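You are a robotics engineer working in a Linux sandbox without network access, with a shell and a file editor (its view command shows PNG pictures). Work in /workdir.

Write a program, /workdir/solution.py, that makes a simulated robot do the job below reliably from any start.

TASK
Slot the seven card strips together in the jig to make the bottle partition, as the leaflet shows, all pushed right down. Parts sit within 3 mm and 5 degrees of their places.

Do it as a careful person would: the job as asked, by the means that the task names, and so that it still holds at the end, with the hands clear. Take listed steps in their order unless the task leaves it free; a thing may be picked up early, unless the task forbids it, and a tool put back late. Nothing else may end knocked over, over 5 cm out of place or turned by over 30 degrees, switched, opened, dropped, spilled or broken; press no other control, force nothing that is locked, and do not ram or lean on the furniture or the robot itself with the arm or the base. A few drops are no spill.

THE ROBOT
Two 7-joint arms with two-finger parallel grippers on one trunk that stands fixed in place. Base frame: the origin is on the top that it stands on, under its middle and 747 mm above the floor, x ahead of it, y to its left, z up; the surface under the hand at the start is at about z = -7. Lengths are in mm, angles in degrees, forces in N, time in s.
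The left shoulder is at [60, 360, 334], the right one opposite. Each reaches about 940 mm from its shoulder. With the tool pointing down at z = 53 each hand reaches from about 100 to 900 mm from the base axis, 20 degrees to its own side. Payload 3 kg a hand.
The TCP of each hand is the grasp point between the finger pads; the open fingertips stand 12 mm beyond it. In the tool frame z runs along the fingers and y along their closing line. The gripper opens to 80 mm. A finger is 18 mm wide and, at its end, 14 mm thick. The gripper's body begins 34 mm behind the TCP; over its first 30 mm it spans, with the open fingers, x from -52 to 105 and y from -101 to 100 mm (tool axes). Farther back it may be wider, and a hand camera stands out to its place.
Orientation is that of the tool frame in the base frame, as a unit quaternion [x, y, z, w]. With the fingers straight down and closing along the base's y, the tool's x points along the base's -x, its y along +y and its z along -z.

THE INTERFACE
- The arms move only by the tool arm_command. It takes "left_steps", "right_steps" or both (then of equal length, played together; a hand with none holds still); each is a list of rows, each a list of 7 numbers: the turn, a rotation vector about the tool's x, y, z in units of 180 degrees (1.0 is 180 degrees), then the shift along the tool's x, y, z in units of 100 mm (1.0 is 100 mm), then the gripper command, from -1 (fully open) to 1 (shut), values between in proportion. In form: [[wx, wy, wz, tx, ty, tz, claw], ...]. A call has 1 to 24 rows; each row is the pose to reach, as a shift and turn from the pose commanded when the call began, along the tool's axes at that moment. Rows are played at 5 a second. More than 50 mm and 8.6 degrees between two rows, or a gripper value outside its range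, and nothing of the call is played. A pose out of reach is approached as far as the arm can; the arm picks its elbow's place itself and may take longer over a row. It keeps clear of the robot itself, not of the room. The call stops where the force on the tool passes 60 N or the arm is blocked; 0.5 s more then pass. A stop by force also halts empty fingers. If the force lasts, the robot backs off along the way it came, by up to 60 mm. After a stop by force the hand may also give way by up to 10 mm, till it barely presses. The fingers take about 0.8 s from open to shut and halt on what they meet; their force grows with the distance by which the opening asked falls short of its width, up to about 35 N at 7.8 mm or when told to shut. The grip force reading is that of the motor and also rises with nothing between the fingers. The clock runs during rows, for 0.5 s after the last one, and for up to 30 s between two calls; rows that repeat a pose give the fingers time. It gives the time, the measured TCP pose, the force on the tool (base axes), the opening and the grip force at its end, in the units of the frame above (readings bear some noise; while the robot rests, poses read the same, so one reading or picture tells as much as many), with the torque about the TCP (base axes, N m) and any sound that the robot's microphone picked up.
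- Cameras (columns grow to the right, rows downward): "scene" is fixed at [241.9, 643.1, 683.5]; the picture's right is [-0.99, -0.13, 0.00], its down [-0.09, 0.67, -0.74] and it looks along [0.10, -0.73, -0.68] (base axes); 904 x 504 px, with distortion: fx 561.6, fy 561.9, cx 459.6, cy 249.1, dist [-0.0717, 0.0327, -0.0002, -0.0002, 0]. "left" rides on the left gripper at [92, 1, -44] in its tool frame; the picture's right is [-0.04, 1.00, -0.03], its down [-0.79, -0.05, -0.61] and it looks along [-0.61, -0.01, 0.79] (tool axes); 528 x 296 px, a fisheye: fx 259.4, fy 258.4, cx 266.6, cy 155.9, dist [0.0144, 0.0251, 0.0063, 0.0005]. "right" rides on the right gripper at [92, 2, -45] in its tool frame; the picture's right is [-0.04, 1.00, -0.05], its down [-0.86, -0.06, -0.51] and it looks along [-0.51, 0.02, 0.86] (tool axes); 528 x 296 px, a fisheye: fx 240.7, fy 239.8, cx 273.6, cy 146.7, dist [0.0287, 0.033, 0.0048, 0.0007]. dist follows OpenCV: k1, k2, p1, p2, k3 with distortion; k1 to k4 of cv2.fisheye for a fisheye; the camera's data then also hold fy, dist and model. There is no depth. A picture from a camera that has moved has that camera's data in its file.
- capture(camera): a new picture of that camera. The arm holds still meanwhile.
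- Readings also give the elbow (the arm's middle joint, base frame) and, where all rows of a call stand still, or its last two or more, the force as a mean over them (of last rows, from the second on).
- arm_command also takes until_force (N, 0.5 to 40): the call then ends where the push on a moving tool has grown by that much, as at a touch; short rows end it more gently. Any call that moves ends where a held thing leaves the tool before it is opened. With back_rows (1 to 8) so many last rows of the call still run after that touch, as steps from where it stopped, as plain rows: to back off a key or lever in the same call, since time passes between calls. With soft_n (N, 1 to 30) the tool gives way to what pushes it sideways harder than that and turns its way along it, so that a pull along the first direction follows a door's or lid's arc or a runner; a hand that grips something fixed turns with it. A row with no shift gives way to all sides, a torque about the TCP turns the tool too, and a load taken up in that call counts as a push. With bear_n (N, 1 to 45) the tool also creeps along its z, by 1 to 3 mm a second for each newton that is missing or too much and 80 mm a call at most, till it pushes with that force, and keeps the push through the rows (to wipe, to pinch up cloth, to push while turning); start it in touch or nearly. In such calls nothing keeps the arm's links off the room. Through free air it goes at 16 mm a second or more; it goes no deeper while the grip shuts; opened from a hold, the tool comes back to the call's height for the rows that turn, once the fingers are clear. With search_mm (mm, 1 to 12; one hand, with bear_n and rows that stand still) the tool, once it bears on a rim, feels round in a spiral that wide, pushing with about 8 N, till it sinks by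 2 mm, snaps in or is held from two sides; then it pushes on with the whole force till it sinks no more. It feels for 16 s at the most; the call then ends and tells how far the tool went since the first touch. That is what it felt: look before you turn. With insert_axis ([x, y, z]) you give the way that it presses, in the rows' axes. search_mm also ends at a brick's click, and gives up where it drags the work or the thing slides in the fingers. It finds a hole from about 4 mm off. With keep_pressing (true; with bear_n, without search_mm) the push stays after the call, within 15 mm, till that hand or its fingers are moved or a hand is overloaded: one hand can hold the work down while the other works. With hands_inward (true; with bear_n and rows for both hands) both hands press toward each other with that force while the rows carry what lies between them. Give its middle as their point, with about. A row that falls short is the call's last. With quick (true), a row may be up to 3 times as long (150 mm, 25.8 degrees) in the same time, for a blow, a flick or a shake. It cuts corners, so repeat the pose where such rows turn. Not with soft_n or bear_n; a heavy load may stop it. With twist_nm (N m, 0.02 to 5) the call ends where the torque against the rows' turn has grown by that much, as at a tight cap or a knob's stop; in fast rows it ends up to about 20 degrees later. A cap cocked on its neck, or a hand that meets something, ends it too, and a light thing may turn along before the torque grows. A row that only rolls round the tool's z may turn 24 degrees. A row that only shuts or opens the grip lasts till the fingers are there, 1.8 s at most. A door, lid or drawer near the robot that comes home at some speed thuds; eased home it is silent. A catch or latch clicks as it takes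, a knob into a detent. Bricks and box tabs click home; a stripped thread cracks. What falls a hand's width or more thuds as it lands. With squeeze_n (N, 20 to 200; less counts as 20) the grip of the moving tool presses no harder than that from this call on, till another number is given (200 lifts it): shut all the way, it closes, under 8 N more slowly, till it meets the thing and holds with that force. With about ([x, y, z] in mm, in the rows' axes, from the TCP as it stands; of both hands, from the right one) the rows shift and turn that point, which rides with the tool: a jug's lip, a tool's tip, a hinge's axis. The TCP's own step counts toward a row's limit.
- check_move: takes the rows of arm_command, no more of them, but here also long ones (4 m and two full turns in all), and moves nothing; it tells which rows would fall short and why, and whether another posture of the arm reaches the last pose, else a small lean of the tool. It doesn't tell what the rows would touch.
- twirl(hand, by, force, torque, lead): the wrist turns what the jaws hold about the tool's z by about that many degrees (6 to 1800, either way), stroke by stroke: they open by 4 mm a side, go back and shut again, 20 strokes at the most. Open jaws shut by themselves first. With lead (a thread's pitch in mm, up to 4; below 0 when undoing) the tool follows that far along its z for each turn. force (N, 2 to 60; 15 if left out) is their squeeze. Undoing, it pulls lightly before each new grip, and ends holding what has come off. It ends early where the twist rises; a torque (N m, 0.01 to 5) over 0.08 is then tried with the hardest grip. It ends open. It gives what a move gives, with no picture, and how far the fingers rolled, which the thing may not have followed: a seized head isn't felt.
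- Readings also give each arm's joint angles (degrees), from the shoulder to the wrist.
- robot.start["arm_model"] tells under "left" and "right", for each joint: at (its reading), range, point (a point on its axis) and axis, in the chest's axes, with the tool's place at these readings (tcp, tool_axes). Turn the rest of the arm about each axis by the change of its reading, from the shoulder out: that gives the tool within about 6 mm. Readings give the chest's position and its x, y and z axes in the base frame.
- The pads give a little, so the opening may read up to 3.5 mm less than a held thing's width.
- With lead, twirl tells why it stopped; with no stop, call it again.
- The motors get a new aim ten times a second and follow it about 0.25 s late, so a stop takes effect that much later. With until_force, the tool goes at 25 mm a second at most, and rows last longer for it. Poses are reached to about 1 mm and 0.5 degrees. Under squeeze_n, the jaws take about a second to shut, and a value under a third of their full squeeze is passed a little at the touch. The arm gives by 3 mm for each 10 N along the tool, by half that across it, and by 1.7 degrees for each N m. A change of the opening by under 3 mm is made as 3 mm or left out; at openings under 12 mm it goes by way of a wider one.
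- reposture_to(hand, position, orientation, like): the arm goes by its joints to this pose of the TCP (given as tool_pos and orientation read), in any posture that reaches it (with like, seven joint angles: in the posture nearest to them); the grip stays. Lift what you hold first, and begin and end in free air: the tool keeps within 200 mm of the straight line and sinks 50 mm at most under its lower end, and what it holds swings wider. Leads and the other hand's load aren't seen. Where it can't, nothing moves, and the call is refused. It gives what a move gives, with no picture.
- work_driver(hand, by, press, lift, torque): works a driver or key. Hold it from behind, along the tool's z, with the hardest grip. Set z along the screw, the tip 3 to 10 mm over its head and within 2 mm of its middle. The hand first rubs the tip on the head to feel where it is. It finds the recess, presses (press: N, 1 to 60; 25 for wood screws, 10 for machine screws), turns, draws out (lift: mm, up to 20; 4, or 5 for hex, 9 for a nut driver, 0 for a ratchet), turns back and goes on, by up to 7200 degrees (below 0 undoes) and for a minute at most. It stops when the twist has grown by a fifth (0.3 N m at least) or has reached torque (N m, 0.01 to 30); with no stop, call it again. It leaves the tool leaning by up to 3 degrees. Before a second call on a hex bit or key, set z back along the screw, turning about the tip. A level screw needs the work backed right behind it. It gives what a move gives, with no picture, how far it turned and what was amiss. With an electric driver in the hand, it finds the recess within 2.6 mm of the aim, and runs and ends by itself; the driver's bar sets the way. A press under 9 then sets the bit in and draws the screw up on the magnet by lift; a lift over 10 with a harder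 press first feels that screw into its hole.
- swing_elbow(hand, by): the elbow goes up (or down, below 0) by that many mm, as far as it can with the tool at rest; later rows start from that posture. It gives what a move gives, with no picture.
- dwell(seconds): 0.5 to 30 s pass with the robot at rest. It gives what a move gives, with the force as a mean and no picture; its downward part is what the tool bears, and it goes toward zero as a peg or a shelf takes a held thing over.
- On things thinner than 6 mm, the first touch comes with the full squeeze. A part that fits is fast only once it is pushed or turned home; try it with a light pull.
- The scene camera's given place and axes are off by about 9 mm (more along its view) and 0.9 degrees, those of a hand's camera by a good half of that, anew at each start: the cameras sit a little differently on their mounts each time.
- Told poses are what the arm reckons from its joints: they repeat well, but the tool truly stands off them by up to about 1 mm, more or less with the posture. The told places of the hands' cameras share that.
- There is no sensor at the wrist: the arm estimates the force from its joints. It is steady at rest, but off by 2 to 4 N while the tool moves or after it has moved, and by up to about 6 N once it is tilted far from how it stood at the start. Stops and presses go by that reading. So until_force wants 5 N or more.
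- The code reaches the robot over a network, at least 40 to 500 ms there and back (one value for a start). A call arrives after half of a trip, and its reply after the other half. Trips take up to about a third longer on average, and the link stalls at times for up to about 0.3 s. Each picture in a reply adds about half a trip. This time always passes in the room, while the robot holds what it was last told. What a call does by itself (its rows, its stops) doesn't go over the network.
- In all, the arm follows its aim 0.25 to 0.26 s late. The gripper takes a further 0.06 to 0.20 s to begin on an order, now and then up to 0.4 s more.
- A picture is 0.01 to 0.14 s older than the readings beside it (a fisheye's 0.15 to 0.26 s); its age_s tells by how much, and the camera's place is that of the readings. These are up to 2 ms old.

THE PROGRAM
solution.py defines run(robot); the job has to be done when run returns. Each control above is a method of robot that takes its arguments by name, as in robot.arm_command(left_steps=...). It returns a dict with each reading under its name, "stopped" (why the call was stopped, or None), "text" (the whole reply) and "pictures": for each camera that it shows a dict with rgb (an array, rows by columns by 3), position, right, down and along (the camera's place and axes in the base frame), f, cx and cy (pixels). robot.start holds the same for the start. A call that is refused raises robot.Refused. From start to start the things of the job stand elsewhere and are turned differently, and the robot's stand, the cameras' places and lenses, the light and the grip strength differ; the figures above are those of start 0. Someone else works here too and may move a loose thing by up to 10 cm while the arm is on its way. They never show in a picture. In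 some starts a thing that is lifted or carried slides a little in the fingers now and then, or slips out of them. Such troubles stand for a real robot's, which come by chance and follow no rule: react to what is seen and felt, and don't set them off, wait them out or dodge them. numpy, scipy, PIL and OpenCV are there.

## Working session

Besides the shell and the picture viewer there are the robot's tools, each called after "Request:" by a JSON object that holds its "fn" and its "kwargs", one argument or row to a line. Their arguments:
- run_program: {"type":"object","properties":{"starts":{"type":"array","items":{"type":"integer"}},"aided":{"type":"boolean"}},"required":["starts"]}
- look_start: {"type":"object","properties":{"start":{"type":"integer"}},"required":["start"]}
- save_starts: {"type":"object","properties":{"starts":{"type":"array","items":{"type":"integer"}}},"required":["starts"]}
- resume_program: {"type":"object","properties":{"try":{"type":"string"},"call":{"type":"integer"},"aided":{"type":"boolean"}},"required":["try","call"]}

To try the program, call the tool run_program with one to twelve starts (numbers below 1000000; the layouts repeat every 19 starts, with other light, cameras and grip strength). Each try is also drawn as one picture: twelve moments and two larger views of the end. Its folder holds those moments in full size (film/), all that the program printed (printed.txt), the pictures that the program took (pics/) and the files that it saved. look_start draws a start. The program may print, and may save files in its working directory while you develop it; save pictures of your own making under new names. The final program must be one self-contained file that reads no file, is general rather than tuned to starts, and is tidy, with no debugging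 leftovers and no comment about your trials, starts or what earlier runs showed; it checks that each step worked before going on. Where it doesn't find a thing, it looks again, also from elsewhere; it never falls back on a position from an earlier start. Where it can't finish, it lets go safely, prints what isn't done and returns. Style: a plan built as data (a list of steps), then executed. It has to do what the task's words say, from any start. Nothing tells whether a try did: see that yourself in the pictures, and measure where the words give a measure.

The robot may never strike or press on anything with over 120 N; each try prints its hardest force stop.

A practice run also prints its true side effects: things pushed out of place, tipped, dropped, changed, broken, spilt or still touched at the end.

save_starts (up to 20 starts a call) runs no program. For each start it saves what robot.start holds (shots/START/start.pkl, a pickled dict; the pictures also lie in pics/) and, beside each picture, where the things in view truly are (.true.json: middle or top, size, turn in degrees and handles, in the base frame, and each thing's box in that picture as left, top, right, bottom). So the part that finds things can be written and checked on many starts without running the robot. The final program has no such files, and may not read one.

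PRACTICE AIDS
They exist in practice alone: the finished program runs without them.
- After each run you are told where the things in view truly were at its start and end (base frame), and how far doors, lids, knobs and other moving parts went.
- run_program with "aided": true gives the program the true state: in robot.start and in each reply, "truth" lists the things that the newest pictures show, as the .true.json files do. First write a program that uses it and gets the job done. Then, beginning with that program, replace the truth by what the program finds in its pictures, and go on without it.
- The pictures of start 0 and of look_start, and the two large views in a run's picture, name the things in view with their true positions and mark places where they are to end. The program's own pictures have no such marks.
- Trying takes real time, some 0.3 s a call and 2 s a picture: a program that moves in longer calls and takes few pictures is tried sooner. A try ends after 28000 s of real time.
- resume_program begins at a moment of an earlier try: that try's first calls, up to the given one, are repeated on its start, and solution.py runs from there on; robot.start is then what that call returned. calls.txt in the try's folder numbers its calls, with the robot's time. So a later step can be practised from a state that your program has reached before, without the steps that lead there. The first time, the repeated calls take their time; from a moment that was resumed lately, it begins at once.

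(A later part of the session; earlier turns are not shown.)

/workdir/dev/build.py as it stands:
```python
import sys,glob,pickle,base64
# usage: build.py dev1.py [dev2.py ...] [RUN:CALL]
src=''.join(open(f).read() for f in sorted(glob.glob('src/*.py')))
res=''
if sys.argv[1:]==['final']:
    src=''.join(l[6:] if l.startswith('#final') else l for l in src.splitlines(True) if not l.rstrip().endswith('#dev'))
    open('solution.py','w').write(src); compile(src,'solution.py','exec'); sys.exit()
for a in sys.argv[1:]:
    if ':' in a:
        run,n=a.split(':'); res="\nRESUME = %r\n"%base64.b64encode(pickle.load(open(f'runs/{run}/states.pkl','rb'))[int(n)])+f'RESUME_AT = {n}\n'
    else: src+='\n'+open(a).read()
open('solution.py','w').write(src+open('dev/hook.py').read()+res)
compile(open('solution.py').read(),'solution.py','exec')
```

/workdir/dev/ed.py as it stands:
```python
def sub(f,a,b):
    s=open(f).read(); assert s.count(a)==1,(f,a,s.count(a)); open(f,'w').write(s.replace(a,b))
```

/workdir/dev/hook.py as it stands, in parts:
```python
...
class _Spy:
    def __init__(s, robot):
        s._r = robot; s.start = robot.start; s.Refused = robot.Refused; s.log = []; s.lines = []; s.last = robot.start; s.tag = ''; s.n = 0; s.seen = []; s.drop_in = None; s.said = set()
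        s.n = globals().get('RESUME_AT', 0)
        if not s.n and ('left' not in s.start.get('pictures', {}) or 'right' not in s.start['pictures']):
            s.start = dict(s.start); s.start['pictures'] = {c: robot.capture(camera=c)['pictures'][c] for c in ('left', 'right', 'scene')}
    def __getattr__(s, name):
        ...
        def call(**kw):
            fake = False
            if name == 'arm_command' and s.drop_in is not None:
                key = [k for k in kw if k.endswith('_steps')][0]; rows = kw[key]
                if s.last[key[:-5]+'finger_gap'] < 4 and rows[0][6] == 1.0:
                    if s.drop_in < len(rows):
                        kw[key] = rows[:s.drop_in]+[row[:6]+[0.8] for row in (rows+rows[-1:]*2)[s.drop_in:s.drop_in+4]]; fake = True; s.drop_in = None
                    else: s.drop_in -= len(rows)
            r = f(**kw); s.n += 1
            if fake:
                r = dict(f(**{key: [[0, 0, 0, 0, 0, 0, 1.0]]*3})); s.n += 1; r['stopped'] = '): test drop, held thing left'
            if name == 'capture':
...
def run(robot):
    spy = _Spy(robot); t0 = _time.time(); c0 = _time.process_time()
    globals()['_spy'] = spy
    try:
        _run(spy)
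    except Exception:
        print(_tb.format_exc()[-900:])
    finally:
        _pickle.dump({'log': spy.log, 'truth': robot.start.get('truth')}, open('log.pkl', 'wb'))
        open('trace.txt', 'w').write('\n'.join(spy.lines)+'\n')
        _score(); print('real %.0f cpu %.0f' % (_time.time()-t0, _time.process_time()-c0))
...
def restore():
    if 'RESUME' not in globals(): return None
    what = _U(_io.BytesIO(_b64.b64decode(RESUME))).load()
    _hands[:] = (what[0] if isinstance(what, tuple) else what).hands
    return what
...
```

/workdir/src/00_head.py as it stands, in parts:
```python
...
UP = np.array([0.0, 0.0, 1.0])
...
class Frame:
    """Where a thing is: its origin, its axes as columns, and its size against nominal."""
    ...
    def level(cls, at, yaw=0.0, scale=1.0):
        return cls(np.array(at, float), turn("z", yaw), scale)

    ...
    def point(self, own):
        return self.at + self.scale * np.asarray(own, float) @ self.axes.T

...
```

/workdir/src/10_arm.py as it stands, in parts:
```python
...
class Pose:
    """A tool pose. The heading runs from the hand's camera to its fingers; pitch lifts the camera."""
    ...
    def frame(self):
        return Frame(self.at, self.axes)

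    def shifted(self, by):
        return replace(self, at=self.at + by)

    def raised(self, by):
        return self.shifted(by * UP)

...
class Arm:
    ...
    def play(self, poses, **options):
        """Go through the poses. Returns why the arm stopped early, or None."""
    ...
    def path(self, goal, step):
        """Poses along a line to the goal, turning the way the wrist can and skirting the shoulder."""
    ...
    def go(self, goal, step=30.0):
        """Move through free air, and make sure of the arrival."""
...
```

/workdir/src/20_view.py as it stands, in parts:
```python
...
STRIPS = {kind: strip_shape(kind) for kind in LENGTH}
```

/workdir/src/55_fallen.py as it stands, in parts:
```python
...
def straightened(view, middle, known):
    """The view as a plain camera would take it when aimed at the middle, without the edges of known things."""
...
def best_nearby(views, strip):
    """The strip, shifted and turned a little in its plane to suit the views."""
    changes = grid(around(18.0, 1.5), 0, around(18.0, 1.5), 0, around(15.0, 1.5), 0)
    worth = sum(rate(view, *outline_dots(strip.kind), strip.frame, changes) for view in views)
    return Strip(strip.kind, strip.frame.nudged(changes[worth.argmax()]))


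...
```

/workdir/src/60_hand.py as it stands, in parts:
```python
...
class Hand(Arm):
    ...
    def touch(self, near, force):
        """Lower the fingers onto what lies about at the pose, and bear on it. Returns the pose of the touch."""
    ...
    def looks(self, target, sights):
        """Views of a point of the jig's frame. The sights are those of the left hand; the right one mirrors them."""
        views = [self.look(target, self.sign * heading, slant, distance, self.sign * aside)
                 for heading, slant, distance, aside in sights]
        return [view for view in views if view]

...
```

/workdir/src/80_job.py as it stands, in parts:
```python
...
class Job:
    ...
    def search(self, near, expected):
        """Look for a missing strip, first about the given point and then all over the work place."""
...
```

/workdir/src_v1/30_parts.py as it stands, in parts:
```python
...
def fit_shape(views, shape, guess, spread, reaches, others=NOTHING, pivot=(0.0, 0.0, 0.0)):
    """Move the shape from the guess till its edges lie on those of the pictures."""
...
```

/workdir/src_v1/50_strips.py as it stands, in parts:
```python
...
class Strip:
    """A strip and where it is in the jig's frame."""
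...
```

Request:
{"fn": "run_program", "kwargs": {
  "starts": [44,50,62,52],
  "aided": true
}}

```text
start 44: the program ran to its end; ended at 578 s after 349 calls; force stops 0; side effects: part long was dropped, not set down; picture: runs/058_start44/film.png
truly, at the start (base frame, mm): 
truly, at the end (base frame, mm): long strip middle [298.0, -129.0, 37.0], turned -104.0 degrees; long strip middle [243.0, -344.0, 33.0], turned 166.0 degrees; long strip middle [334.0, -138.0, 37.0], turned 76.0 degrees; short strip middle [339.0, 33.0, 33.0], turned 166.0 degrees; short strip middle [252.0, -312.0, 33.0], turned -14.0 degrees; short strip middle [347.0, 65.0, 33.0], turned 166.0 degrees; short strip middle [235.0, -376.0, 33.0], turned -14.0 degrees; title cover middle [367.0, 542.0, 18.0], turned -104.0 degrees; spine cloth roll middle [266.0, -544.0, 10.0], turned -117.0 degrees; cut board pile middle [446.0, -540.0, 18.0], turned -16.0 degrees; binding nut middle [327.0, 418.0, 4.0], turned 128.0 degrees; red swatch middle [351.0, 366.0, 17.0], turned -104.0 degrees; cream swatch middle [311.0, 298.0, 17.0], turned -104.0 degrees
lL0.3 
DROP1 Setback: a long strip slipped out of the fingers.
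<0,0,29 t0 y-89 w16> p-0.4,-0.3,-0.6 
DROP2 Setback: row 1 steps farther than a row can; nothing moved.
Setback: row 1 steps farther than a row can; nothing moved.
Setback: row 1 steps farther than a row can; nothing moved.
  return _methods._mean(a, axis=axis, dtype=dtype,
  ret = ret.dtype.type(ret / rcount)
Setback: a long strip no longer stands where it did.
Setback: a long strip no longer stands where it did.
Setback: a long strip no longer stands where it did.
Setback: a long strip no longer stands where it did.
Setback: a long strip no longer stands where it did.
Setback: a long strip no longer stands where it did.
FAILED slot in the near long strip

END l0,0,27/0 l0,-222,23/0 l37,0,27/0 s-1,167,23/0 s1,-189,23/0 s-1,200,23/0 s0,-255,23/0
real 446 cpu 46

start 50: the program ran to its end; ended at 9180 s after 4568 calls; force stops 1, the hardest at 60 N; side effects: part long was dropped, not set down; picture: runs/058_start50/film.png
truly, at the start (base frame, mm): long strip middle [306.0, 235.0, 36.0], turned 0.0 degrees; long strip middle [306.0, 201.0, 36.0], turned 0.0 degrees; long strip middle [306.0, 168.0, 36.0], turned 0.0 degrees; short strip middle [308.0, -153.0, 36.0], turned 0.0 degrees; short strip middle [308.0, -187.0, 36.0], turned 0.0 degrees; short strip middle [309.0, -221.0, 36.0], turned 0.0 degrees; short strip middle [309.0, -254.0, 36.0], turned 0.0 degrees; spine cloth roll middle [534.0, 246.0, 13.0], turned 135.0 degrees; leaflet middle [563.0, -58.0, 138.0], turned -85.0 degrees; green swatch middle [388.0, 343.0, 19.0], turned -90.0 degrees; spine cloth roll middle [392.0, -306.0, 13.0], turned -123.0 degrees; cut board pile middle [543.0, -409.0, 19.0], turned 39.0 degrees; leaflet middle [582.0, 583.0, 138.0], turned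 -90.0 degrees; blue swatch middle [365.0, 417.0, 19.0], turned -95.0 degrees; orange swatch middle [398.0, 495.0, 19.0], turned -90.0 degrees
truly, at the end (base frame, mm): long strip middle [193.0, 65.0, 1.0], turned 92.0 degrees; long strip middle [308.0, 1.0, 40.0], turned 90.0 degrees; long strip middle [345.0, 2.0, 40.0], turned 90.0 degrees; short strip middle [308.0, -153.0, 36.0], turned 0.0 degrees; short strip middle [308.0, -187.0, 36.0], turned 0.0 degrees; short strip middle [309.0, -221.0, 36.0], turned 0.0 degrees; short strip middle [309.0, -254.0, 36.0], turned 0.0 degrees; orange swatch middle [398.0, 495.0, 19.0], turned -90.0 degrees; red swatch middle [261.0, 494.0, 19.0], turned -89.0 degrees; leaflet middle [582.0, 583.0, 138.0], turned -90.0 degrees; title cover middle [204.0, 668.0, 19.0], turned -90.0 degrees; blue swatch middle [365.0, 417.0, 19.0], turned -95.0 degrees; cream swatch middle [212.0, 418.0, 19.0], turned -90.0 degrees; binding nut middle [133.0, 534.0, 5.0], turned 84.0 degrees; green swatch middle [388.0, 343.0, 19.0], turned -90.0 degrees; purple swatch middle [247.0, 343.0, 19.0], turned -95.0 degrees
there is no room to tip up the fallen long strip.
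<-114,64,-11 t90 y-87 w43> <-114,64,-10 t89 y-87 w41> slide Setback: there is no room to tip up the fallen long strip.
<-114,64,-11 t90 y-87 w42> <-114,64,-10 t89 y-87 w42> slide Setback: there is no room to tip up the fallen long strip.
<-114,64,-11 t90 y-87 w43> <-114,64,-10 t89 y-87 w41> slide Setback: there is no room to tip up the fallen long strip.
<-114,64,-10 t90 y-87 w43> <-114,64,-11 t89 y-87 w41> slide Setback: there is no room to tip up the fallen long strip.
<-114,64,-11 t90 y-87 w42> <-114,64,-10 t89 y-87 w41> slide Setback: there is no room to tip up the fallen long strip.
<-114,64,-11 t90 y-87 w42> <-114,64,-10 t89 y-87 w41> slide Setback: there is no room to tip up the fallen long strip.
<-114,64,-11 t90 y-87 w43> <-114,64,-11 t88 y-87 w41> slide Setback: there is no room to tip up the fallen long strip.
<-114,64,-11 t90 y-87 w44> <-114,64,-10 t89 y-87 w41> slide Setback: there is no room to tip up the fallen long strip.
<-114,64,-11 t90 y-87 w43> <-114,64,-10 t89 y-87 w41> slide Setback: there is no room to tip up the fallen long strip.
<-114,64,-11 t89 y-87 w44> <-114,64,-10 t89 y-87 w42> slide Setback: there is no room to tip up the fallen long strip.
<-114,64,-11 t90 y-87 w44> <-114,64,-10 t89 y-88 w41> slide Setback: there is no room to tip up the fallen long strip.
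<-114,64,-11 t90 y-87 w43> <-114,64,-10 t89 y-87 w41> slide Setback: there is no room to tip up the fallen long strip.
<-114,64,-11 t90 y-87 w43> <-114,64,-11 t89 y-87 w41> slide Setback: there is no room to tip up the fallen long strip.
<-114,64,-11 t90 y-87 w42> <-114,64,-11 t89 y-87 w40> slide Setback: there is no room to tip up the fallen long strip.
<-114,64,-11 t90 y-87 w42> <-114,64,-10 t89 y-87 w40> slide Setback: there is no room to tip up the fallen long strip.
<-114,64,-11 t90 y-87 w43> <-114,64,-11 t89 y-88 w40> slide Setback: there is no room to tip up the fallen long strip.
<-114,64,-11 t90 y-87 w43> <-114,64,-10 t89 y-87 w41> slide Setback: there is no room to tip up the fallen long strip.
<-114,64,-11 t90 y-87 w43> <-114,64,-10 t89 y-87 w41> slide Setback: there is no room to tip up the fallen long strip.
<-114,64,-11 t90 y-87 w43> <-114,64,-11 t89 y-87 w40> slide Setback: there is no room to tip up the fallen long strip.
Setback: no long strip stands in a rack.
FAILED slot in the near long strip

END l-114,64,-11/90 l1,0,28/3 l38,0,28/0 s0,-154,24/0 s0,-188,24/0 s1,-222,24/0 s1,-255,24/0
real 8702 cpu 3958

start 62: the program ran to its end; ended at 687 s after 391 calls; force stops 0; side effects: none; picture: runs/058_start62/film.png
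truly, at the start (base frame, mm): long strip middle [303.0, -166.0, 28.0], turned 13.0 degrees; long strip middle [305.0, -201.0, 28.0], turned 13.0 degrees; long strip middle [318.0, -232.0, 28.0], turned 13.0 degrees; short strip middle [392.0, -544.0, 28.0], turned 13.0 degrees; short strip middle [399.0, -577.0, 28.0], turned 13.0 degrees; short strip middle [407.0, -610.0, 28.0], turned 13.0 degrees; short strip middle [415.0, -642.0, 28.0], turned 13.0 degrees; spine cloth roll middle [506.0, -112.0, 5.0], turned -117.0 degrees; leaflet middle [595.0, -411.0, 131.0], turned -79.0 degrees; spine cloth roll middle [488.0, -736.0, 5.0], turned -126.0 degrees; green swatch middle [351.0, -52.0, 11.0], turned -66.0 degrees; leaflet middle [494.0, 235.0, 131.0], turned -77.0 degrees; blue swatch middle [331.0, 29.0, 11.0], turned -77.0 degrees; orange swatch middle [335.0, 108.0, 11.0], turned -77.0 degrees; purple swatch middle [199.0, -80.0, 11.0], turned -77.0 degrees
truly, at the end (base frame, mm): long strip middle [303.0, -166.0, 28.0], turned 13.0 degrees; long strip middle [305.0, -201.0, 28.0], turned 13.0 degrees; long strip middle [318.0, -232.0, 28.0], turned 13.0 degrees; short strip middle [392.0, -544.0, 28.0], turned 13.0 degrees; short strip middle [399.0, -577.0, 28.0], turned 13.0 degrees; short strip middle [407.0, -610.0, 28.0], turned 13.0 degrees; short strip middle [415.0, -642.0, 28.0], turned 13.0 degrees; spine cloth roll middle [488.0, -736.0, 5.0], turned -126.0 degrees; leaflet middle [595.0, -411.0, 131.0], turned -79.0 degrees
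Setback: the jig is not to be found.
Setback: the jig is not to be found.
Setback: the jig is not to be found.
Setback: the jig is not to be found.
FAILED find the jig

END l2,240,21/0 l-4,206,21/0 l2,173,21/0 s3,-148,21/0 s3,-182,21/0 s3,-216,21/0 s3,-249,21/0
real 551 cpu 119

start 52: the program ran to its end; ended at 6154 s after 2632 calls; force stops 1, the hardest at 60 N; side effects: the hand isn't clear of part long; part long was dropped, not set down; picture: runs/058_start52/film.png
truly, at the start (base frame, mm): 
truly, at the end (base frame, mm): 
ong strip met something over the jig.
<-81,354,-1 t68 y0 w9 TRUE 0,1,28 t3> <-56,352,2 t79 y179 w8 TRUE 0,1,28 t3> drag Setback: the fingers cannot get at the fallen long strip.
<-82,354,0 t66 y179 w10 TRUE 0,1,28 t3> <-56,354,-1 t66 y0 w12 TRUE 0,1,28 t3> drag Setback: the fingers cannot get at the fallen long strip.
<-82,354,0 t66 y179 w9 TRUE 0,1,28 t3> <-55,354,-1 t66 y179 w10 TRUE 0,1,28 t3> drag Setback: the fingers cannot get at the fallen long strip.
<-82,354,0 t67 y179 w10 TRUE 0,1,28 t3> <-56,354,-1 t67 y179 w11 TRUE 0,1,28 t3> drag Setback: the fingers cannot get at the fallen long strip.
<-81,354,0 t67 y179 w10 TRUE 0,1,28 t3> <-56,354,-1 t66 y0 w12 TRUE 0,1,28 t3> drag Setback: the fingers cannot get at the fallen long strip.
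<-81,354,-1 t68 y0 w10 TRUE 0,1,28 t3> <-55,354,-1 t66 y-179 w12 TRUE 0,1,28 t3> drag Setback: the fingers cannot get at the fallen long strip.
<-81,354,0 t67 y179 w10 TRUE 0,1,28 t3> <-56,354,-1 t66 y-179 w10 TRUE 0,1,28 t3> drag Setback: the fingers cannot get at the fallen long strip.
<-81,354,0 t67 y179 w10 TRUE 0,1,28 t3> <-56,354,-1 t65 y0 w8 TRUE 0,1,28 t3> drag Setback: the fingers cannot get at the fallen long strip.
<-81,354,-1 t68 y179 w10 TRUE 0,1,28 t3> <-56,354,-1 t66 y179 w11 TRUE 0,1,28 t3> drag Setback: the fingers cannot get at the fallen long strip.
<-82,354,0 t67 y179 w10 TRUE 0,1,28 t3> <-56,354,-1 t66 y179 w12 TRUE 0,1,28 t3> drag Setback: the fingers cannot get at the fallen long strip.
<-81,354,0 t67 y179 w9 TRUE 0,1,28 t3> <-56,354,-1 t65 y179 w8 TRUE 0,1,28 t3> drag Setback: the fingers cannot get at the fallen long strip.
<-81,354,-1 t68 y179 w10 TRUE 0,1,28 t3> <-56,354,-1 t65 y179 w11 TRUE 0,1,28 t3> drag Setback: the fingers cannot get at the fallen long strip.
<-81,354,0 t67 y179 w9 TRUE 0,1,28 t3> <-56,357,-1 t68 y0 w9 TRUE 0,1,28 t3> drag Setback: the fingers cannot get at the fallen long strip.
<-46,316,17 t24 y179 w9 TRUE 0,1,28 t3> <-71,363,0 t106 y179 w11 TRUE 0,1,28 t3> drag Setback: the fingers cannot get at the fallen long strip.
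<NONE -77,363,-1 t86 y0 w6 TRUE 0,1,28 t3> <NONE -80,364,-3 t85 y0 w7 TRUE 0,1,28 t3> <NONE -1,0,26 t4 y-89 w6> <NONE -99,32,13 t152 y-91 w2 TRUE 0,1,28 t3> <-1,0,29 t0 y-89 w21?> p-0.0,-0.0,0.1 
DROP2 Setback: the left arm was stopped: test drop, held thing left.
Setback: a long strip slipped out of the fingers.
<-37,0,29 t1 y-90 w13?> p0.0,0.2,0.2 
DROP3 Setback: the left arm was stopped: test drop, held thing left.
sR-1.5 p0.4,0.0,0.2 real 5090 cpu 1838
```

```bash
cd /workdir; ls runs | tail -12; ls runs | grep 029; head -c 1500 runs/058_start50/printed.txt; echo; echo; head -c 1500 runs/058_start52/printed.txt; echo; sed -n 1,45p runs/058_start62/trace.txt | cut -c1-130
```

```text
055_start50
055_start56
057_start100
057_start101
057_start106
057_start109
057_start44
057_start50
058_start44
058_start50
058_start52
058_start62
029_start0
029_start10
029_start12
029_start14
029_start17
029_start3
029_start6
029_start8

DROP0 Setback: a long strip slipped out of the fingers.
<38,0,28 t0 y-90 w18> p0.0,0.2,0.2 
DROP1 Setback: the right arm was stopped: test drop, held thing left.
lR0.3 
DROP2 Setback: the right arm was stopped: test drop, held thing left.
<-43,58,19 t92 y-105 w31> drag 21/21 Setback: row 7 steps farther than a row can; nothing moved.
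<-114,64,-10 t89 y-87 w43> slide Setback: there is no room to tip up the fallen long strip.
<-114,64,-11 t90 y-87 w43> slide Setback: there is no room to tip up the fallen long strip.
<-114,64,-11 t91 y-87 w30> <-114,64,-11 t89 y-87 w40> slide Setback: there is no room to tip up the fallen long strip.
<-114,64,-11 t90 y-87 w43> <-114,64,-10 t89 y-87 w40> slide Setback: there is no room to tip up the fallen long strip.
<-114,64,-11 t90 y-87 w44> <-114,64,-10 t89 y-87 w41> slide Setback: there is no room to tip up the fallen long strip.
<-114,64,-11 t90 y-87 w43> <-114,64,-10 t89 y-87 w40> slide Setback: there is no room to tip up the fallen long strip.
<-114,64,-11 t90 y-87 w44> <-114,64,-11 t89 y-87 w41> slide Setback: there is no room to tip up the fallen long strip.
<-114,64,-11 t90 y-87 w42> <-114,64,-11 t89 y-87 w41> slide Setback: there is no room to tip up the fallen long strip.
<-114,64,-11 t90 y-87 w43> <-114,64,-10 t89 y-87 w40> slide Setback: there is no room to tip up the fallen long strip.
<-114,64,-11 t90 y-87 w43> <-114,64,-10 t89 y-87 w41> slide Setback: there is no room to tip up the fallen long strip.
<-114,64,-11 t90 y-87 w43> 

Setback: the left arm was stopped: the held thing left the tool; the commanded pose is now the measured one.
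<2,26,15 t92 y-76 w38?> drag 29/29 <-69,22,1 t90 y-70 w30?> <-69,22,1 t90 y-70 w32?> drag 17/17 <-80,22,1 t102 y-72 w35?> <-80,23,1 t102 y-72 w36?> drag 14/14 <-86,22,0 t101 y-72 w38?> drag 13/13 <-94,22,-1 t100 y-73 w39?> drag 11/11 <-98,22,-1 t99 y-74 w36?> drag 10/10 <-105,21,-2 t99 y-75 w36?> drag 8/8 <-109,22,-2 t98 y-76 w36?> drag 7/7 <-115,22,-3 t98 y-77 w35?> drag 6/6 <-115,22,-3 t98 y-78 w36?> drag 6/6 <-116,21,-3 t98 y-78 w34?> drag 6/6 <-118,21,-4 t98 y-79 w34?> drag 6/6 <-118,21,-4 t98 y-79 w33?> drag 6/6 <-119,22,-4 t98 y-79 w33?> drag 6/6 <-120,22,-4 t98 y-80 w34?> drag 6/6 <-121,21,-4 t98 y-80 w34?> drag 6/6 <-121,22,-4 t90 y-80 w37?> drag 6/6 <-121,21,-11 t91 y-81 w38?> slide 14/14 <-120,18,-11 t91 y-82 w37?> slide 12/12 <-118,16,-11 t91 y-82 w37?> slide 12/12 <-117,15,-11 t91 y-83 w38?> slide 12/12 <-116,13,-11 t90 y-84 w37?> slide 12/12 <-115,12,-11 t91 y-85 w36?> slide 12/12 <-114,12,-11 t91 y-85 w36?> slide 12/12 lL0.2 
DROP1 Setback: a long strip slipped out of the fingers.
<-113,11,-11 t88 y-86 w25?> <-114,11,-11 t91 y-86 w34?> tip Setback: the fingers lost the edge of the strip that they were tipping up.
<-109,10,-11 t93 y-89 w31?> tip Setback: the fingers lost the edge of the strip that they were tipping up.
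<-109,10,-11 t93 y-89 w31?> tip <-82,354,0 t68 y0 w9 TRUE 0,0,28 t2> <-56,354,-2 t113 y-179 w9 TRUE 0,0,28 t2> drag Setback: the fingers ca
   # CHECKPOINT 0 find the jig
1 t1 arm l [556.3 -53.2 350.5] h0.0 p0.0 b0.0 F[-0.6 -1.9 -1.6] g80.0 NEWl[303.0 -166.0 28.0] y13 t0 NEWl[305.0 -201.0 28.0] y13 t
2 t6 arm l [335.2 590.9 349.2] h0.0 p0.0 b-0.1 F[-0.4 -1.6 -0.1] g80.0   
3 t7 arm r [378.5 -552.6 350.4] h-0.2 p0.0 b0.0 F[0.9 -0.5 -1.1] g80.0   
4 t10 arm r [340.0 -100.2 350.0] h0.3 p27.7 b0.1 F[-0.6 -2.3 0.1] g80.0   
5 t11 arm r [340.0 -100.1 350.0] h0.2 p27.5 b0.2 F[-0.3 -2.3 -0.5] g80.0   
6 capture right #0 jig
7 t16 arm r [334.5 -591.0 350.0] h0.1 p0.0 b0.0 F[1.3 0.4 -0.2] g80.0   
8 t22 arm l [22.6 220.7 350.1] h-1.7 p21.3 b0.1 F[-2.2 -0.3 -1.0] g80.0   
9 t23 arm l [-4.7 109.7 349.3] h-0.1 p24.6 b0.3 F[0.2 -0.0 -0.1] g80.0   
10 t26 arm l [3.4 76.5 180.1] h0.2 p24.7 b-0.1 F[0.3 -0.7 0.1] g80.0   
11 t28 swi l [3.5 76.4 180.5] h0.2 p24.7 b-0.1 F[0.8 -1.2 0.3] g80.0 hand=left by=200.0  
12 t28 arm l [3.4 76.5 180.2] h0.2 p24.7 b-0.1 F[0.7 -1.2 0.2] g80.0   
13 capture left #1 jig
14 t33 arm l [-16.6 68.2 145.0] h-36.8 p6.6 b-0.2 F[-0.3 -1.0 -0.1] g80.0   
15 t34 arm l [-16.6 68.2 144.9] h-36.7 p6.6 b-0.2 F[-0.3 -1.2 0.0] g80.0   
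16 t34 arm l [-16.6 68.2 144.9] h-36.7 p6.6 b-0.2 F[-0.3 -1.2 -0.1] g80.0   
17 t37 arm l [-25.3 163.1 136.9] h-81.4 p28.4 b-0.2 F[0.6 -1.2 -0.8] g80.0   
18 t38 arm l [-25.4 163.0 136.8] h-81.2 p28.4 b-0.1 F[0.7 -1.1 -0.9] g80.0   
19 t39 arm l [-25.4 163.0 136.8] h-81.2 p28.4 b-0.1 F[0.7 -1.1 -0.9] g80.0   
20 t40 arm l [-25.4 163.0 136.8] h-81.2 p28.4 b-0.1 F[0.7 -1.2 -0.9] g80.0   
21 t40 arm l [-25.4 163.0 136.8] h-81.2 p28.4 b-0.1 F[0.7 -1.1 -0.9] g80.0   
22 t41 arm l [-25.4 163.0 136.8] h-81.2 p28.4 b-0.1 F[0.7 -1.1 -0.9] g80.0   
23 t42 arm l [-25.4 163.0 136.8] h-81.2 p28.4 b-0.1 F[0.7 -1.1 -0.9] g80.0   
24 t43 arm l [-25.4 163.0 136.8] h-81.2 p28.4 b-0.1 F[0.6 -1.1 -0.9] g80.0   
25 t44 arm l [-25.4 163.0 136.8] h-81.2 p28.4 b-0.1 F[0.6 -1.1 -0.9] g80.0   
26 t47 arm l [23.0 131.6 133.1] h0.1 p20.5 b0.2 F[-1.7 0.4 -0.2] g80.0   
27 t48 swi l [23.2 131.6 133.6] h0.1 p20.5 b0.0 F[-1.9 0.4 0.5] g80.0 hand=left by=200.0  
28 t49 arm l [23.0 131.7 133.2] h0.1 p20.5 b0.2 F[-1.9 0.3 0.4] g80.0   
29 capture left #2 jig
30 t51 arm l [-10.2 86.6 126.4] h0.0 p6.1 b0.1 F[0.2 0.9 0.0] g80.0   
31 t52 arm l [-10.2 86.6 126.6] h0.1 p6.1 b0.0 F[0.3 0.9 0.1] g80.0   
32 t52 arm l [-10.2 86.6 126.5] h0.1 p6.1 b0.0 F[0.3 0.9 0.1] g80.0   
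33 t54 arm l [-21.5 68.6 133.3] h-0.1 p20.8 b0.1 F[-1.4 -0.9 -0.1] g80.0   
34 t55 arm l [-21.5 68.6 133.2] h-0.1 p20.8 b0.1 F[-1.3 -0.9 -0.1] g80.0   
35 capture left #3 jig
36 t58 arm l [-29.2 103.9 343.4] h-0.1 p20.6 b0.0 F[-1.0 -1.5 -1.1] g80.0   
37 t62 arm l [174.9 857.0 344.1] h-11.6 p2.4 b-0.1 F[-0.7 -1.6 -0.5] g80.0   
38 t64 arm l [206.2 970.7 344.0] h-13.2 p0.0 b0.0 F[-0.9 -2.1 0.0] g80.0   
39 t66 arm r [339.8 -330.1 350.1] h-0.0 p27.8 b-0.1 F[0.1 -0.6 0.4] g80.0   
40 t67 arm r [339.9 -330.4 350.1] h0.0 p27.8 b0.0 F[0.1 -0.5 0.5] g80.0   
41 capture right #4 jig
42 t71 arm r [335.4 -592.0 350.2] h-0.2 p0.5 b0.1 F[-0.2 0.4 -0.6] g80.0   
43 t76 arm l [23.5 220.9 344.1] h-1.7 p21.3 b0.1 F[-0.9 -1.0 -1.0] g80.0   
44 t78 arm l [-5.3 109.1 343.3] h0.0 p24.6 b0.3 F[-0.7 -0.9 0.1] g80.0   
```

```bash
cd /workdir && grep -n CHECKPOINT runs/058_start44/trace.txt | head -12; n=$(grep -n "CHECKPOINT.*near long" runs/058_start44/trace.txt | head -1 | cut -d: -f1); sed -n "$((n-2)),$((n+14))p" runs/058_start44/trace.txt | cut -c1-200; grep -h -B4 -A2 "passed its" runs/058_start5[02]/trace.txt | cut -c1-220
```

```text
1:   # CHECKPOINT 0 find the jig
67:   # CHECKPOINT 65 find the strips
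84:   # CHECKPOINT 80 slot in the far long strip
121:   # CHECKPOINT 106 slot in the middle long strip
137:   # CHECKPOINT 121 slot in the middle long strip
154:   # CHECKPOINT 136 search
185:   # CHECKPOINT 165 search
186:   # CHECKPOINT 165 slot in the near long strip
196:   # CHECKPOINT 173 slot in the near long strip
215:   # CHECKPOINT 190 search
229:   # CHECKPOINT 202 slot in the near long strip
247:   # CHECKPOINT 218 search
165 t285 arm l [0.2 36.9 78.7] h-60.2 p0.1 b-0.1 F[0.6 -0.4 2.2] g0.0   
   # CHECKPOINT 165 search
   # CHECKPOINT 165 slot in the near long strip
166 t287 arm l [-0.3 36.9 104.5] h-60.2 p0.1 b-0.1 F[0.5 -0.7 0.3] g0.0   
167 t289 arm l [-1.3 -196.1 132.2] h-0.0 p25.8 b0.1 F[1.0 1.9 1.3] g0.0   
168 t290 arm l [-1.2 -195.9 132.1] h-0.0 p25.6 b0.0 F[1.0 1.9 1.3] g0.0   
169 capture left #35 strip
170 t292 arm l [26.3 -120.2 131.9] h-0.0 p25.6 b0.0 F[0.7 1.6 -0.1] g0.0   
171 t293 arm l [26.2 -120.3 131.7] h-0.0 p25.6 b0.0 F[0.8 1.8 0.0] g0.0   
172 capture left #36 strip
   # plan long [   0.27 -227.33   24.58] left 0.0 0.0 180 -90 [-0.27 -0.    0.26 -0.22  0.27 -0.12]
173 t299 arm l [10.6 -180.4 115.7] h-108.5 p9.8 b0.1 F[1.6 -0.0 2.1] g14.1   
   # CHECKPOINT 173 slot in the near long strip
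174 t303 arm l [25.9 81.8 156.9] h0.4 p29.4 b0.3 F[0.2 1.1 0.9] g14.1   
175 t304 arm l [26.8 82.2 155.6] h0.3 p29.5 b0.3 F[-1.2 -0.1 1.0] g14.1   
176 t306 swi l [26.5 82.2 155.8] h0.3 p29.5 b0.3 F[-0.0 0.5 -1.0] g14.1 hand=left by=200.0  
177 t307 arm l [26.5 82.3 155.7] h0.3 p29.3 b0.2 F[0.1 0.4 -1.0] g14.1   
248 t417 arm r [24.5 -593.0 338.8] h-0.4 p-0.1 b0.1 F[-0.3 0.3 0.4] g80.0   
249 t421 arm l [-43.6 58.4 338.7] h-15.7 p0.0 b0.1 F[-0.2 0.3 -1.1] g80.0   
250 t423 arm l [-43.3 58.1 106.1] h-15.7 p0.0 b0.0 F[-1.4 -0.1 -0.4] g80.0   
251 t426 arm l [-43.8 57.5 53.5] h-15.7 p0.0 b0.0 F[-1.7 0.4 0.0] g80.0 until=8.0  
252 t430 arm l [-43.6 57.6 38.4] h-15.7 p0.0 b0.0 F[-1.9 -2.0 -0.3] g80.0 NEWl[-43.7 56.8 25.3] y73 t90 until=6.0 STOP  the force on the tool passed its limit  ['stops so far: 1, the hardest at 60 N']
253 t431 arm l [-43.6 57.8 38.1] h-15.6 p-0.1 b0.5 F[-2.7 -1.2 6.6] g80.0 bear_=6.0  
254 t435 arm l [-138.1 57.9 37.0] h-15.7 p-0.1 b0.0 F[-0.3 -0.2 -1.3] g80.0 NEWl[-113.6 64.1 -10.7] y91 t90 until=15.0  
--
1361 t3191 arm r [1.0 -0.0 65.6] h90.0 p-0.2 b-0.1 F[1.7 -1.4 10.4] g1.8   
   # down 22.3 2
1362 t3194 arm r [1.0 0.6 65.5] h90.0 p-0.2 b-0.1 F[0.2 -3.5 13.5] g1.8   
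   # down 22.3 3
1363 t3197 arm r [1.7 -1.0 66.1] h90.0 p-0.1 b0.2 F[-1.2 -0.7 1.2] g1.8  STOP  the force on the tool passed its limit  ['stops so far: 1, the hardest at 60 N']
   # down 22.3 4
1364 t3199 arm r [1.6 -1.0 65.7] h90.2 p0.1 b-0.2 F[-0.5 -3.8 10.8] g1.8   
```

```bash
cd /workdir && grep -B4 -A1 "until=15" runs/058_start52/trace.txt | cut -c1-170 | sed -n '1,28p'; echo ......; grep -B3 -A1 "bear_=9" runs/058_start52/trace.txt | cut -c1-170 | sed -n '1,18p'; echo .....; grep -B3 -A9 "bear_=5" runs/058_start52/trace.txt | cut -c1-190; grep -h " check " runs/*/trace.txt | cut -c1-330 | awk 'NR%9==1' | head -8
```

```text
123 t237 arm l [1.7 26.2 105.1] h13.5 p-0.2 b-0.1 F[0.5 -3.3 1.5] g79.5   
124 t241 arm l [2.0 25.9 46.4] h13.5 p-0.1 b-0.1 F[-1.1 -0.2 3.0] g79.5 until=8.0  
125 t244 arm l [2.4 25.4 34.9] h13.4 p-0.1 b0.3 F[-0.8 -1.8 2.3] g79.5 until=6.0 STOP  the force on the tool changed by as muc 
126 t246 arm l [2.4 25.3 34.4] h13.4 p-0.1 b0.6 F[-2.0 -1.1 5.2] g79.5 bear_=6.0  
127 t250 arm l [-89.0 26.4 33.2] h13.4 p-0.1 b0.3 F[1.7 -2.2 0.7] g79.5 until=15.0  
128 t253 arm l [-132.2 25.9 33.2] h13.4 p-0.1 b0.2 F[1.7 -0.8 1.2] g79.5 until=15.0  
129 t255 arm l [-132.2 25.7 53.9] h13.4 p-0.1 b0.2 F[-0.2 0.5 0.0] g79.5   
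--
156 t322 arm l [-67.1 21.4 28.4] h-160.4 p0.0 b-0.2 F[-1.2 -2.3 2.3] g79.5 until=8.0  
157 t323 arm l [-66.8 21.8 24.6] h-160.4 p0.0 b-0.2 F[0.3 -1.2 2.9] g79.5 until=8.0  
158 t326 arm l [-66.6 21.1 14.4] h-160.4 p0.1 b0.0 F[0.1 -0.9 1.1] g79.5 until=6.0 STOP  the force on the tool changed by as muc 
159 t328 arm l [-66.9 21.3 14.3] h-160.4 p0.1 b0.0 F[1.2 -1.1 5.9] g79.5 bear_=6.0  
160 t332 arm l [-143.5 22.1 12.5] h-160.4 p0.1 b0.0 F[0.6 -2.2 1.8] g79.5 until=15.0  
161 t334 arm l [-143.8 21.6 32.2] h-160.4 p0.1 b0.0 F[0.1 -0.6 0.3] g79.5   
--
188 t400 arm l [-77.2 21.3 105.4] h18.0 p-0.1 b-0.1 F[-0.7 -1.7 0.0] g79.5   
189 t404 arm l [-77.0 22.1 29.4] h17.9 p0.0 b-0.1 F[-0.4 -0.7 1.1] g79.5 until=8.0  
190 t408 arm l [-77.4 22.8 14.4] h17.9 p0.0 b0.0 F[-0.7 -0.9 3.0] g79.5 until=6.0 STOP  the force on the tool changed by as muc 
191 t409 arm l [-77.3 22.7 14.4] h17.9 p0.0 b0.0 F[-1.5 0.5 7.7] g79.8 bear_=6.0  
192 t413 arm l [-139.3 22.7 12.5] h17.9 p-0.1 b-0.1 F[2.0 -1.9 1.3] g79.5 until=15.0  
193 t414 arm l [-139.9 22.5 33.3] h17.9 p0.0 b-0.1 F[-0.4 -0.4 -1.3] g79.5   
--
207 t447 arm l [-82.4 21.8 105.2] h17.2 p-0.2 b-0.0 F[0.1 -0.8 0.5] g79.5   
208 t452 arm l [-82.4 22.2 28.1] h17.2 p-0.2 b-0.0 F[-2.3 -1.4 1.9] g79.5 until=8.0  
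209 t455 arm l [-81.8 21.8 14.5] h17.2 p-0.2 b-0.0 F[-1.8 -1.4 1.3] g79.5 until=6.0 STOP  the force on the tool changed by as muc 
210 t457 arm l [-81.8 21.6 14.4] h17.2 p-0.2 b-0.1 F[-2.3 -0.1 6.1] g79.5 bear_=6.0  
211 t460 arm l [-139.4 22.0 11.8] h17.3 p-0.1 b0.2 F[0.6 -0.4 1.1] g79.5 until=15.0  
212 t462 arm l [-139.5 22.6 31.7] h17.3 p-0.1 b0.2 F[-1.8 -1.6 -0.7] g79.5   
......
492 t1150 arm l [-116.1 20.9 12.4] h8.8 p0.1 b0.1 F[-0.4 -0.6 0.9] g79.5 until=8.0  
493 t1153 arm l [-116.2 20.2 2.9] h8.8 p0.1 b0.1 F[-0.8 -1.0 1.6] g79.5 until=6.0 STOP  the force on the tool changed by as muc 
494 t1154 arm l [-115.7 20.4 2.9] h8.8 p0.1 b0.1 F[-1.0 0.9 6.9] g79.5 bear_=6.0  
495 t1158 arm l [-106.5 -1.4 2.6] h-0.2 p0.1 b-0.0 F[-2.1 -0.8 8.5] g79.5 bear_=9.0  
496 t1160 arm l [-106.0 -0.1 21.1] h-0.2 p0.1 b-0.0 F[-0.4 -1.1 1.4] g79.5   
--
512 t1200 arm l [-115.0 18.0 12.5] h7.9 p-0.2 b0.1 F[-0.9 -3.2 2.2] g79.5 until=8.0  
513 t1203 arm l [-114.8 17.7 2.9] h7.9 p-0.2 b0.1 F[-0.4 -1.4 0.7] g79.5 until=6.0 STOP  the force on the tool changed by as muc 
514 t1205 arm l [-114.8 17.7 2.8] h7.9 p-0.2 b0.1 F[-1.5 0.5 6.0] g79.5 bear_=6.0  
515 t1208 arm l [-106.3 -0.0 3.0] h-0.4 p0.0 b0.0 F[-3.2 -2.0 8.4] g79.5 bear_=9.0  
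516 t1210 arm l [-106.1 0.3 19.7] h-0.1 p0.1 b-0.0 F[-0.3 -1.9 -1.1] g79.5   
--
532 t1251 arm l [-113.5 16.6 12.0] h7.0 p-0.1 b0.1 F[0.7 -2.1 0.8] g79.5 until=8.0  
533 t1254 arm l [-113.4 15.8 2.9] h7.0 p-0.1 b0.1 F[1.3 -2.7 1.5] g79.5 until=6.0 STOP  the force on the tool changed by as muc 
534 t1255 arm l [-113.4 15.6 2.8] h7.0 p-0.1 b0.1 F[0.5 -1.6 6.6] g79.5 bear_=6.0  
535 t1258 arm l [-105.9 0.4 2.7] h-0.1 p0.1 b-0.0 F[-3.5 -0.6 9.3] g79.5 bear_=9.0  
536 t1260 arm l [-105.8 0.4 20.0] h-0.1 p0.1 b-0.0 F[-1.3 -1.3 -1.4] g79.5   
--
.....
709 t1662 arm l [-148.9 -6.0 25.1] h0.0 p16.1 b-0.0 F[1.0 -2.3 1.3] g30.3 until=8.0  
710 t1664 arm l [-149.0 -5.6 13.1] h0.0 p16.1 b-0.0 F[-0.3 -1.5 -0.3] g30.3 until=8.0  
711 t1666 arm l [-149.1 -5.6 2.9] h0.0 p16.1 b-0.0 F[-1.1 -1.8 1.6] g30.3 until=6.0 STOP  the force on the tool changed by as muc 
712 t1668 arm l [-149.1 -5.8 2.9] h0.0 p16.0 b-0.0 F[-2.0 -0.3 7.2] g30.6 bear_=5.0  
713 t1669 arm l [-149.3 -5.8 3.9] h0.0 p16.1 b-0.0 F[-0.7 -1.4 0.7] g30.3   
714 t1672 arm l [-139.4 -5.2 3.4] h-4.5 p15.9 b-1.2 F[-1.7 -2.2 1.8] g30.3   
715 t1673 arm l [-137.3 -5.3 3.1] h-4.1 p16.0 b-0.9 F[-6.1 0.0 6.3] g30.6 bear_=7 inser=[-0.9539496880948177, 0.06789061464783623, -0.292182917068296]  
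716 t1676 arm l [-137.1 -6.8 11.3] h-4.0 p16.2 b12.4 F[-8.3 -1.3 0.7] g30.3 bear_=7 inser=[-0.9866066704265304, 0.06899025910512899, -0.14780941112961082]  
717 t1678 arm l [-137.0 -8.8 11.4] h3.7 p15.0 b14.7 F[-9.3 -0.2 3.4] g30.0 bear_=7 inser=[-0.9975640502598242, 0.0678290968217978, 0.01628432539450197]  
718 t1680 arm l [-133.9 -10.7 22.4] h3.8 p10.0 b24.4 F[-8.5 -3.1 0.3] g30.0 bear_=7 inser=[-0.994488893213044, -0.08593591450310478, 0.06005713841342833]  
719 t1683 arm l [-131.6 -9.7 21.9] h-6.1 p10.0 b23.1 F[-5.6 -1.6 1.7] g30.3 bear_=7 inser=[-0.9719965482790864, -0.15358826061839873, 0.17785768561902493]  
720 t1687 arm l [-108.0 -11.0 25.1] h-56.2 p9.2 b10.7 F[-1.7 -2.8 0.3] g30.3 bear_=6 inser=[-0.9431286389982383, -0.03850257979021923, 0.33019073525892323]  
   # CHECKPOINT 720 search
--
735 t1726 arm l [-148.7 -6.6 25.3] h0.0 p15.8 b0.1 F[-0.4 -1.9 2.9] g29.7 until=8.0  
736 t1727 arm l [-148.6 -6.8 13.4] h-0.1 p15.8 b0.1 F[0.2 -1.4 0.8] g29.7 until=8.0  
737 t1730 arm l [-149.3 -6.3 3.0] h-0.1 p15.8 b0.1 F[0.1 -0.4 3.5] g29.7 until=6.0 STOP  the force on the tool changed by as muc 
738 t1731 arm l [-149.3 -6.3 3.0] h-0.1 p15.8 b0.1 F[-0.6 0.3 5.8] g29.4 bear_=5.0  
739 t1733 arm l [-149.4 -6.2 4.2] h-0.1 p15.8 b0.2 F[-0.9 -0.9 2.1] g29.7   
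740 t1735 arm l [-138.6 -6.0 3.2] h-4.1 p16.0 b-1.1 F[-1.3 -1.5 3.0] g29.4   
741 t1737 arm l [-136.8 -6.0 3.4] h-3.8 p16.2 b-0.8 F[-6.8 0.1 4.4] g29.7 bear_=7 inser=[-0.9540594484097421, 0.06644629283505944, -0.29215656601995976]  
742 t1740 arm l [-136.5 -7.5 11.9] h-3.7 p16.2 b12.3 F[-9.9 -1.8 2.0] g29.7 bear_=7 inser=[-0.9866066704265304, 0.06899025910512899, -0.14780941112961082]  
743 t1742 arm l [-136.7 -9.0 12.4] h4.1 p15.4 b14.7 F[-5.2 1.0 2.9] g29.4 bear_=7 inser=[-0.9975640502598242, 0.0678290968217978, 0.01628432539450197]  
744 t1744 arm l [-133.7 -11.3 22.7] h3.9 p10.1 b24.5 F[-8.0 -1.3 1.3] g29.1 bear_=7 inser=[-0.994488893213044, -0.08593591450310478, 0.06005713841342833]  
745 t1747 arm l [-131.7 -10.2 22.0] h-6.3 p10.3 b23.2 F[-6.2 -2.3 2.8] g29.4 bear_=7 inser=[-0.9719965482790864, -0.15358826061839873, 0.17785768561902493]  
746 t1751 arm l [-107.7 -12.7 25.2] h-56.0 p8.9 b10.7 F[-0.8 -2.0 1.3] g29.7 bear_=6 inser=[-0.9431286389982383, -0.03850257979021923, 0.33019073525892323]  
   # CHECKPOINT 746 search
--
761 t1790 arm l [-148.9 -7.3 25.4] h-0.1 p15.9 b0.2 F[-1.4 -2.0 1.5] g30.3 until=8.0  
762 t1791 arm l [-149.1 -7.4 13.3] h-0.1 p15.9 b0.1 F[-1.5 -1.3 0.3] g30.3 until=8.0  
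763 t1794 arm l [-148.8 -7.7 3.0] h-0.1 p15.9 b0.1 F[0.0 -0.8 1.0] g30.3 until=6.0 STOP  the force on the tool changed by as muc 
764 t1795 arm l [-149.3 -7.4 2.9] h-0.1 p15.8 b0.1 F[0.6 -1.4 5.5] g30.3 bear_=5.0  
765 t1797 arm l [-149.3 -7.4 2.9] h-0.1 p15.9 b0.1 F[-0.1 -1.3 1.4] g30.3   
766 t1799 arm l [-139.6 -6.6 3.3] h-3.9 p16.0 b-0.8 F[-3.0 -1.4 3.5] g30.3   
767 t1801 arm l [-137.0 -6.8 3.1] h-3.7 p16.1 b-0.7 F[-5.8 -0.2 6.3] g30.3 bear_=7 inser=[-0.9539752456412182, 0.0667084476007176, -0.2923717047227368]  
768 t1804 arm l [-136.7 -8.1 11.3] h-3.6 p16.1 b12.8 F[-7.7 -1.6 0.1] g30.3 bear_=7 inser=[-0.9866066704265304, 0.06899025910512899, -0.14780941112961082]  
769 t1806 arm l [-136.8 -9.9 10.8] h3.7 p15.3 b14.7 F[-7.6 -0.5 -1.8] g30.3 bear_=7 inser=[-0.9975640502598242, 0.0678290968217978, 0.01628432539450197]  
770 t1808 arm l [-134.1 -11.6 21.9] h3.6 p10.0 b24.5 F[-9.1 -2.5 4.0] g30.0 bear_=7 inser=[-0.994488893213044, -0.08593591450310478, 0.06005713841342833]  
771 t1810 arm l [-131.8 -10.8 21.5] h-6.2 p10.2 b22.9 F[-5.3 -2.8 2.2] g30.0 bear_=7 inser=[-0.9719965482790864, -0.15358826061839873, 0.17785768561902493]  
772 t1815 arm l [-109.4 -12.3 25.1] h-55.9 p9.4 b10.8 F[-2.7 -1.2 -0.9] g30.3 bear_=6 inser=[-0.9431286389982383, -0.03850257979021923, 0.33019073525892323]  
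773 t1819 arm l [-93.5 -15.4 40.4] h-90.0 p0.0 b10.2 F[-2.0 -2.1 -1.1] g30.3   
   # CHECKPOINT 165 check that all strips so far are right down
```

```bash
cd /workdir && python3 - <<'E'
import sys,re; sys.path.insert(0,'dev')
from ed import sub
sub('dev/hook.py',"            fake = False\n","            fake = False\n            if _time.time()-s.t0 > globals().get('LIMIT', 1500): raise KeyError('dev time limit')\n")
sub('dev/hook.py',"        s.n = globals().get('RESUME_AT', 0)\n","        s.n = globals().get('RESUME_AT', 0); s.t0 = _time.time()\n")
sub('dev/hook.py',"_tb.format_exc()[-900:]","_tb.format_exc()[-500:]")
open('dev/x11.py','w').write('''
def quick(job, hand, strip):
    hand.opening = 80.0
    views = hand.looks(strip.frame.at, [(0, 5, 200, 0)])
    plain = [straightened(v, strip.frame.at, job.known) for v in views]
    s = best_nearby(plain, strip)
    return Strip(s.kind, fit_shape(views, STRIPS[s.kind], s.frame, (3, .1, 3, .1, 3, .1), (3, 2, 2), job.known).frame)
def run(robot):
    job = restore(); hand = job.hands[0]
    near, expected, _ = vars(job).pop('again')
    strip = job.search(near, expected)
    for gap, pitch, bank, force, d in [(80,0,0,9,(-22,0)), (80,0,0,4,(0,25)), (80,0,0,20,(0,-25)), (80,12,0,9,(0,25)), (80,-6,0,9,(0,-25)), (0,0,0,9,(0,25)), (0,0,10,9,(0,-25)), (0,12,0,9,(0,25))]:
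        hand.opening = gap; J = hand.jig
        p = Pose(J.point(strip.frame.at)+(13+9*np.sin(np.radians(abs(pitch)))+14*np.sin(np.radians(abs(bank))))*UP, J.yaw+(strip.frame.yaw%180-90), pitch, bank)
        hand.touch(p, force); a = hand.aim; D = J.axes @ [*d, 0]
        r = hand.play([a.shifted(D*k) for k in np.linspace(0, 1, 9)], bear_n=force); F = hand.force @ J.axes
        hand.go(hand.aim.raised(25), 10)
        new = quick(job, hand, Strip(strip.kind, Frame.level([d[0]/2, d[1]/2, 0]) @ strip.frame))
        print(gap, pitch, bank, force, d, 'got', ((new.frame.at-strip.frame.at)*J.scale)[:2].round(1), 'yaw %.1f' % (new.frame.yaw-strip.frame.yaw), F.round(1), r or '')
        strip = new
''')
E
grep CHECKPOINT runs/058_start52/trace.txt | sed -n '18,24p'
```

```text
   # CHECKPOINT 391 search
   # CHECKPOINT 412 search
   # CHECKPOINT 433 search
   # CHECKPOINT 454 search
   # CHECKPOINT 475 search
   # CHECKPOINT 496 search
   # CHECKPOINT 516 search
```

```bash
cd /workdir && python3 dev/build.py dev/x11.py 058_start52:475
```

```text
(no output)
```

Request:
{"fn": "resume_program", "kwargs": {
  "try": "058_start52",
  "call": 475,
  "aided": true
}}

```text
start 52: the program ran to its end; ended at 1324 s after 103 calls; force stops 0; side effects: none; picture: runs/059_start52/film.png
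truly, at the start (base frame, mm): 
truly, at the end (base frame, mm): 
<-121,21,-11 t91 y-81 w37?> 80 0 0 9 (-22, 0) got [-3.   0.4] yaw 0.3 [2.7 0.4 7.3] 
80 0 0 4 (0, 25) got [0.5 2.9] yaw 0.0 [-0.7 -1.7  4.2] 
80 0 0 20 (0, -25) got [-0.2 -1. ] yaw -0.0 [ 0.1  5.4 16.4] 
80 12 0 9 (0, 25) got [0.1 1.1] yaw 0.0 [-1.6 -6.7  8. ] 
80 -6 0 9 (0, -25) got [-0.1 -1.5] yaw -0.0 [0.9 0.4 5.7] 
0 0 0 9 (0, 25) got [ 0.5 19.4] yaw -0.1 [-0.9 -6.6  9.4] 
0 0 10 9 (0, -25) got [ -0.  -22.7] yaw 0.0 [-1.4  6.9 12. ] 
0 12 0 9 (0, 25) got [0.1 2.4] yaw 0.1 [ 0.4 -5.8  8.8] 
real 145 cpu 14
```

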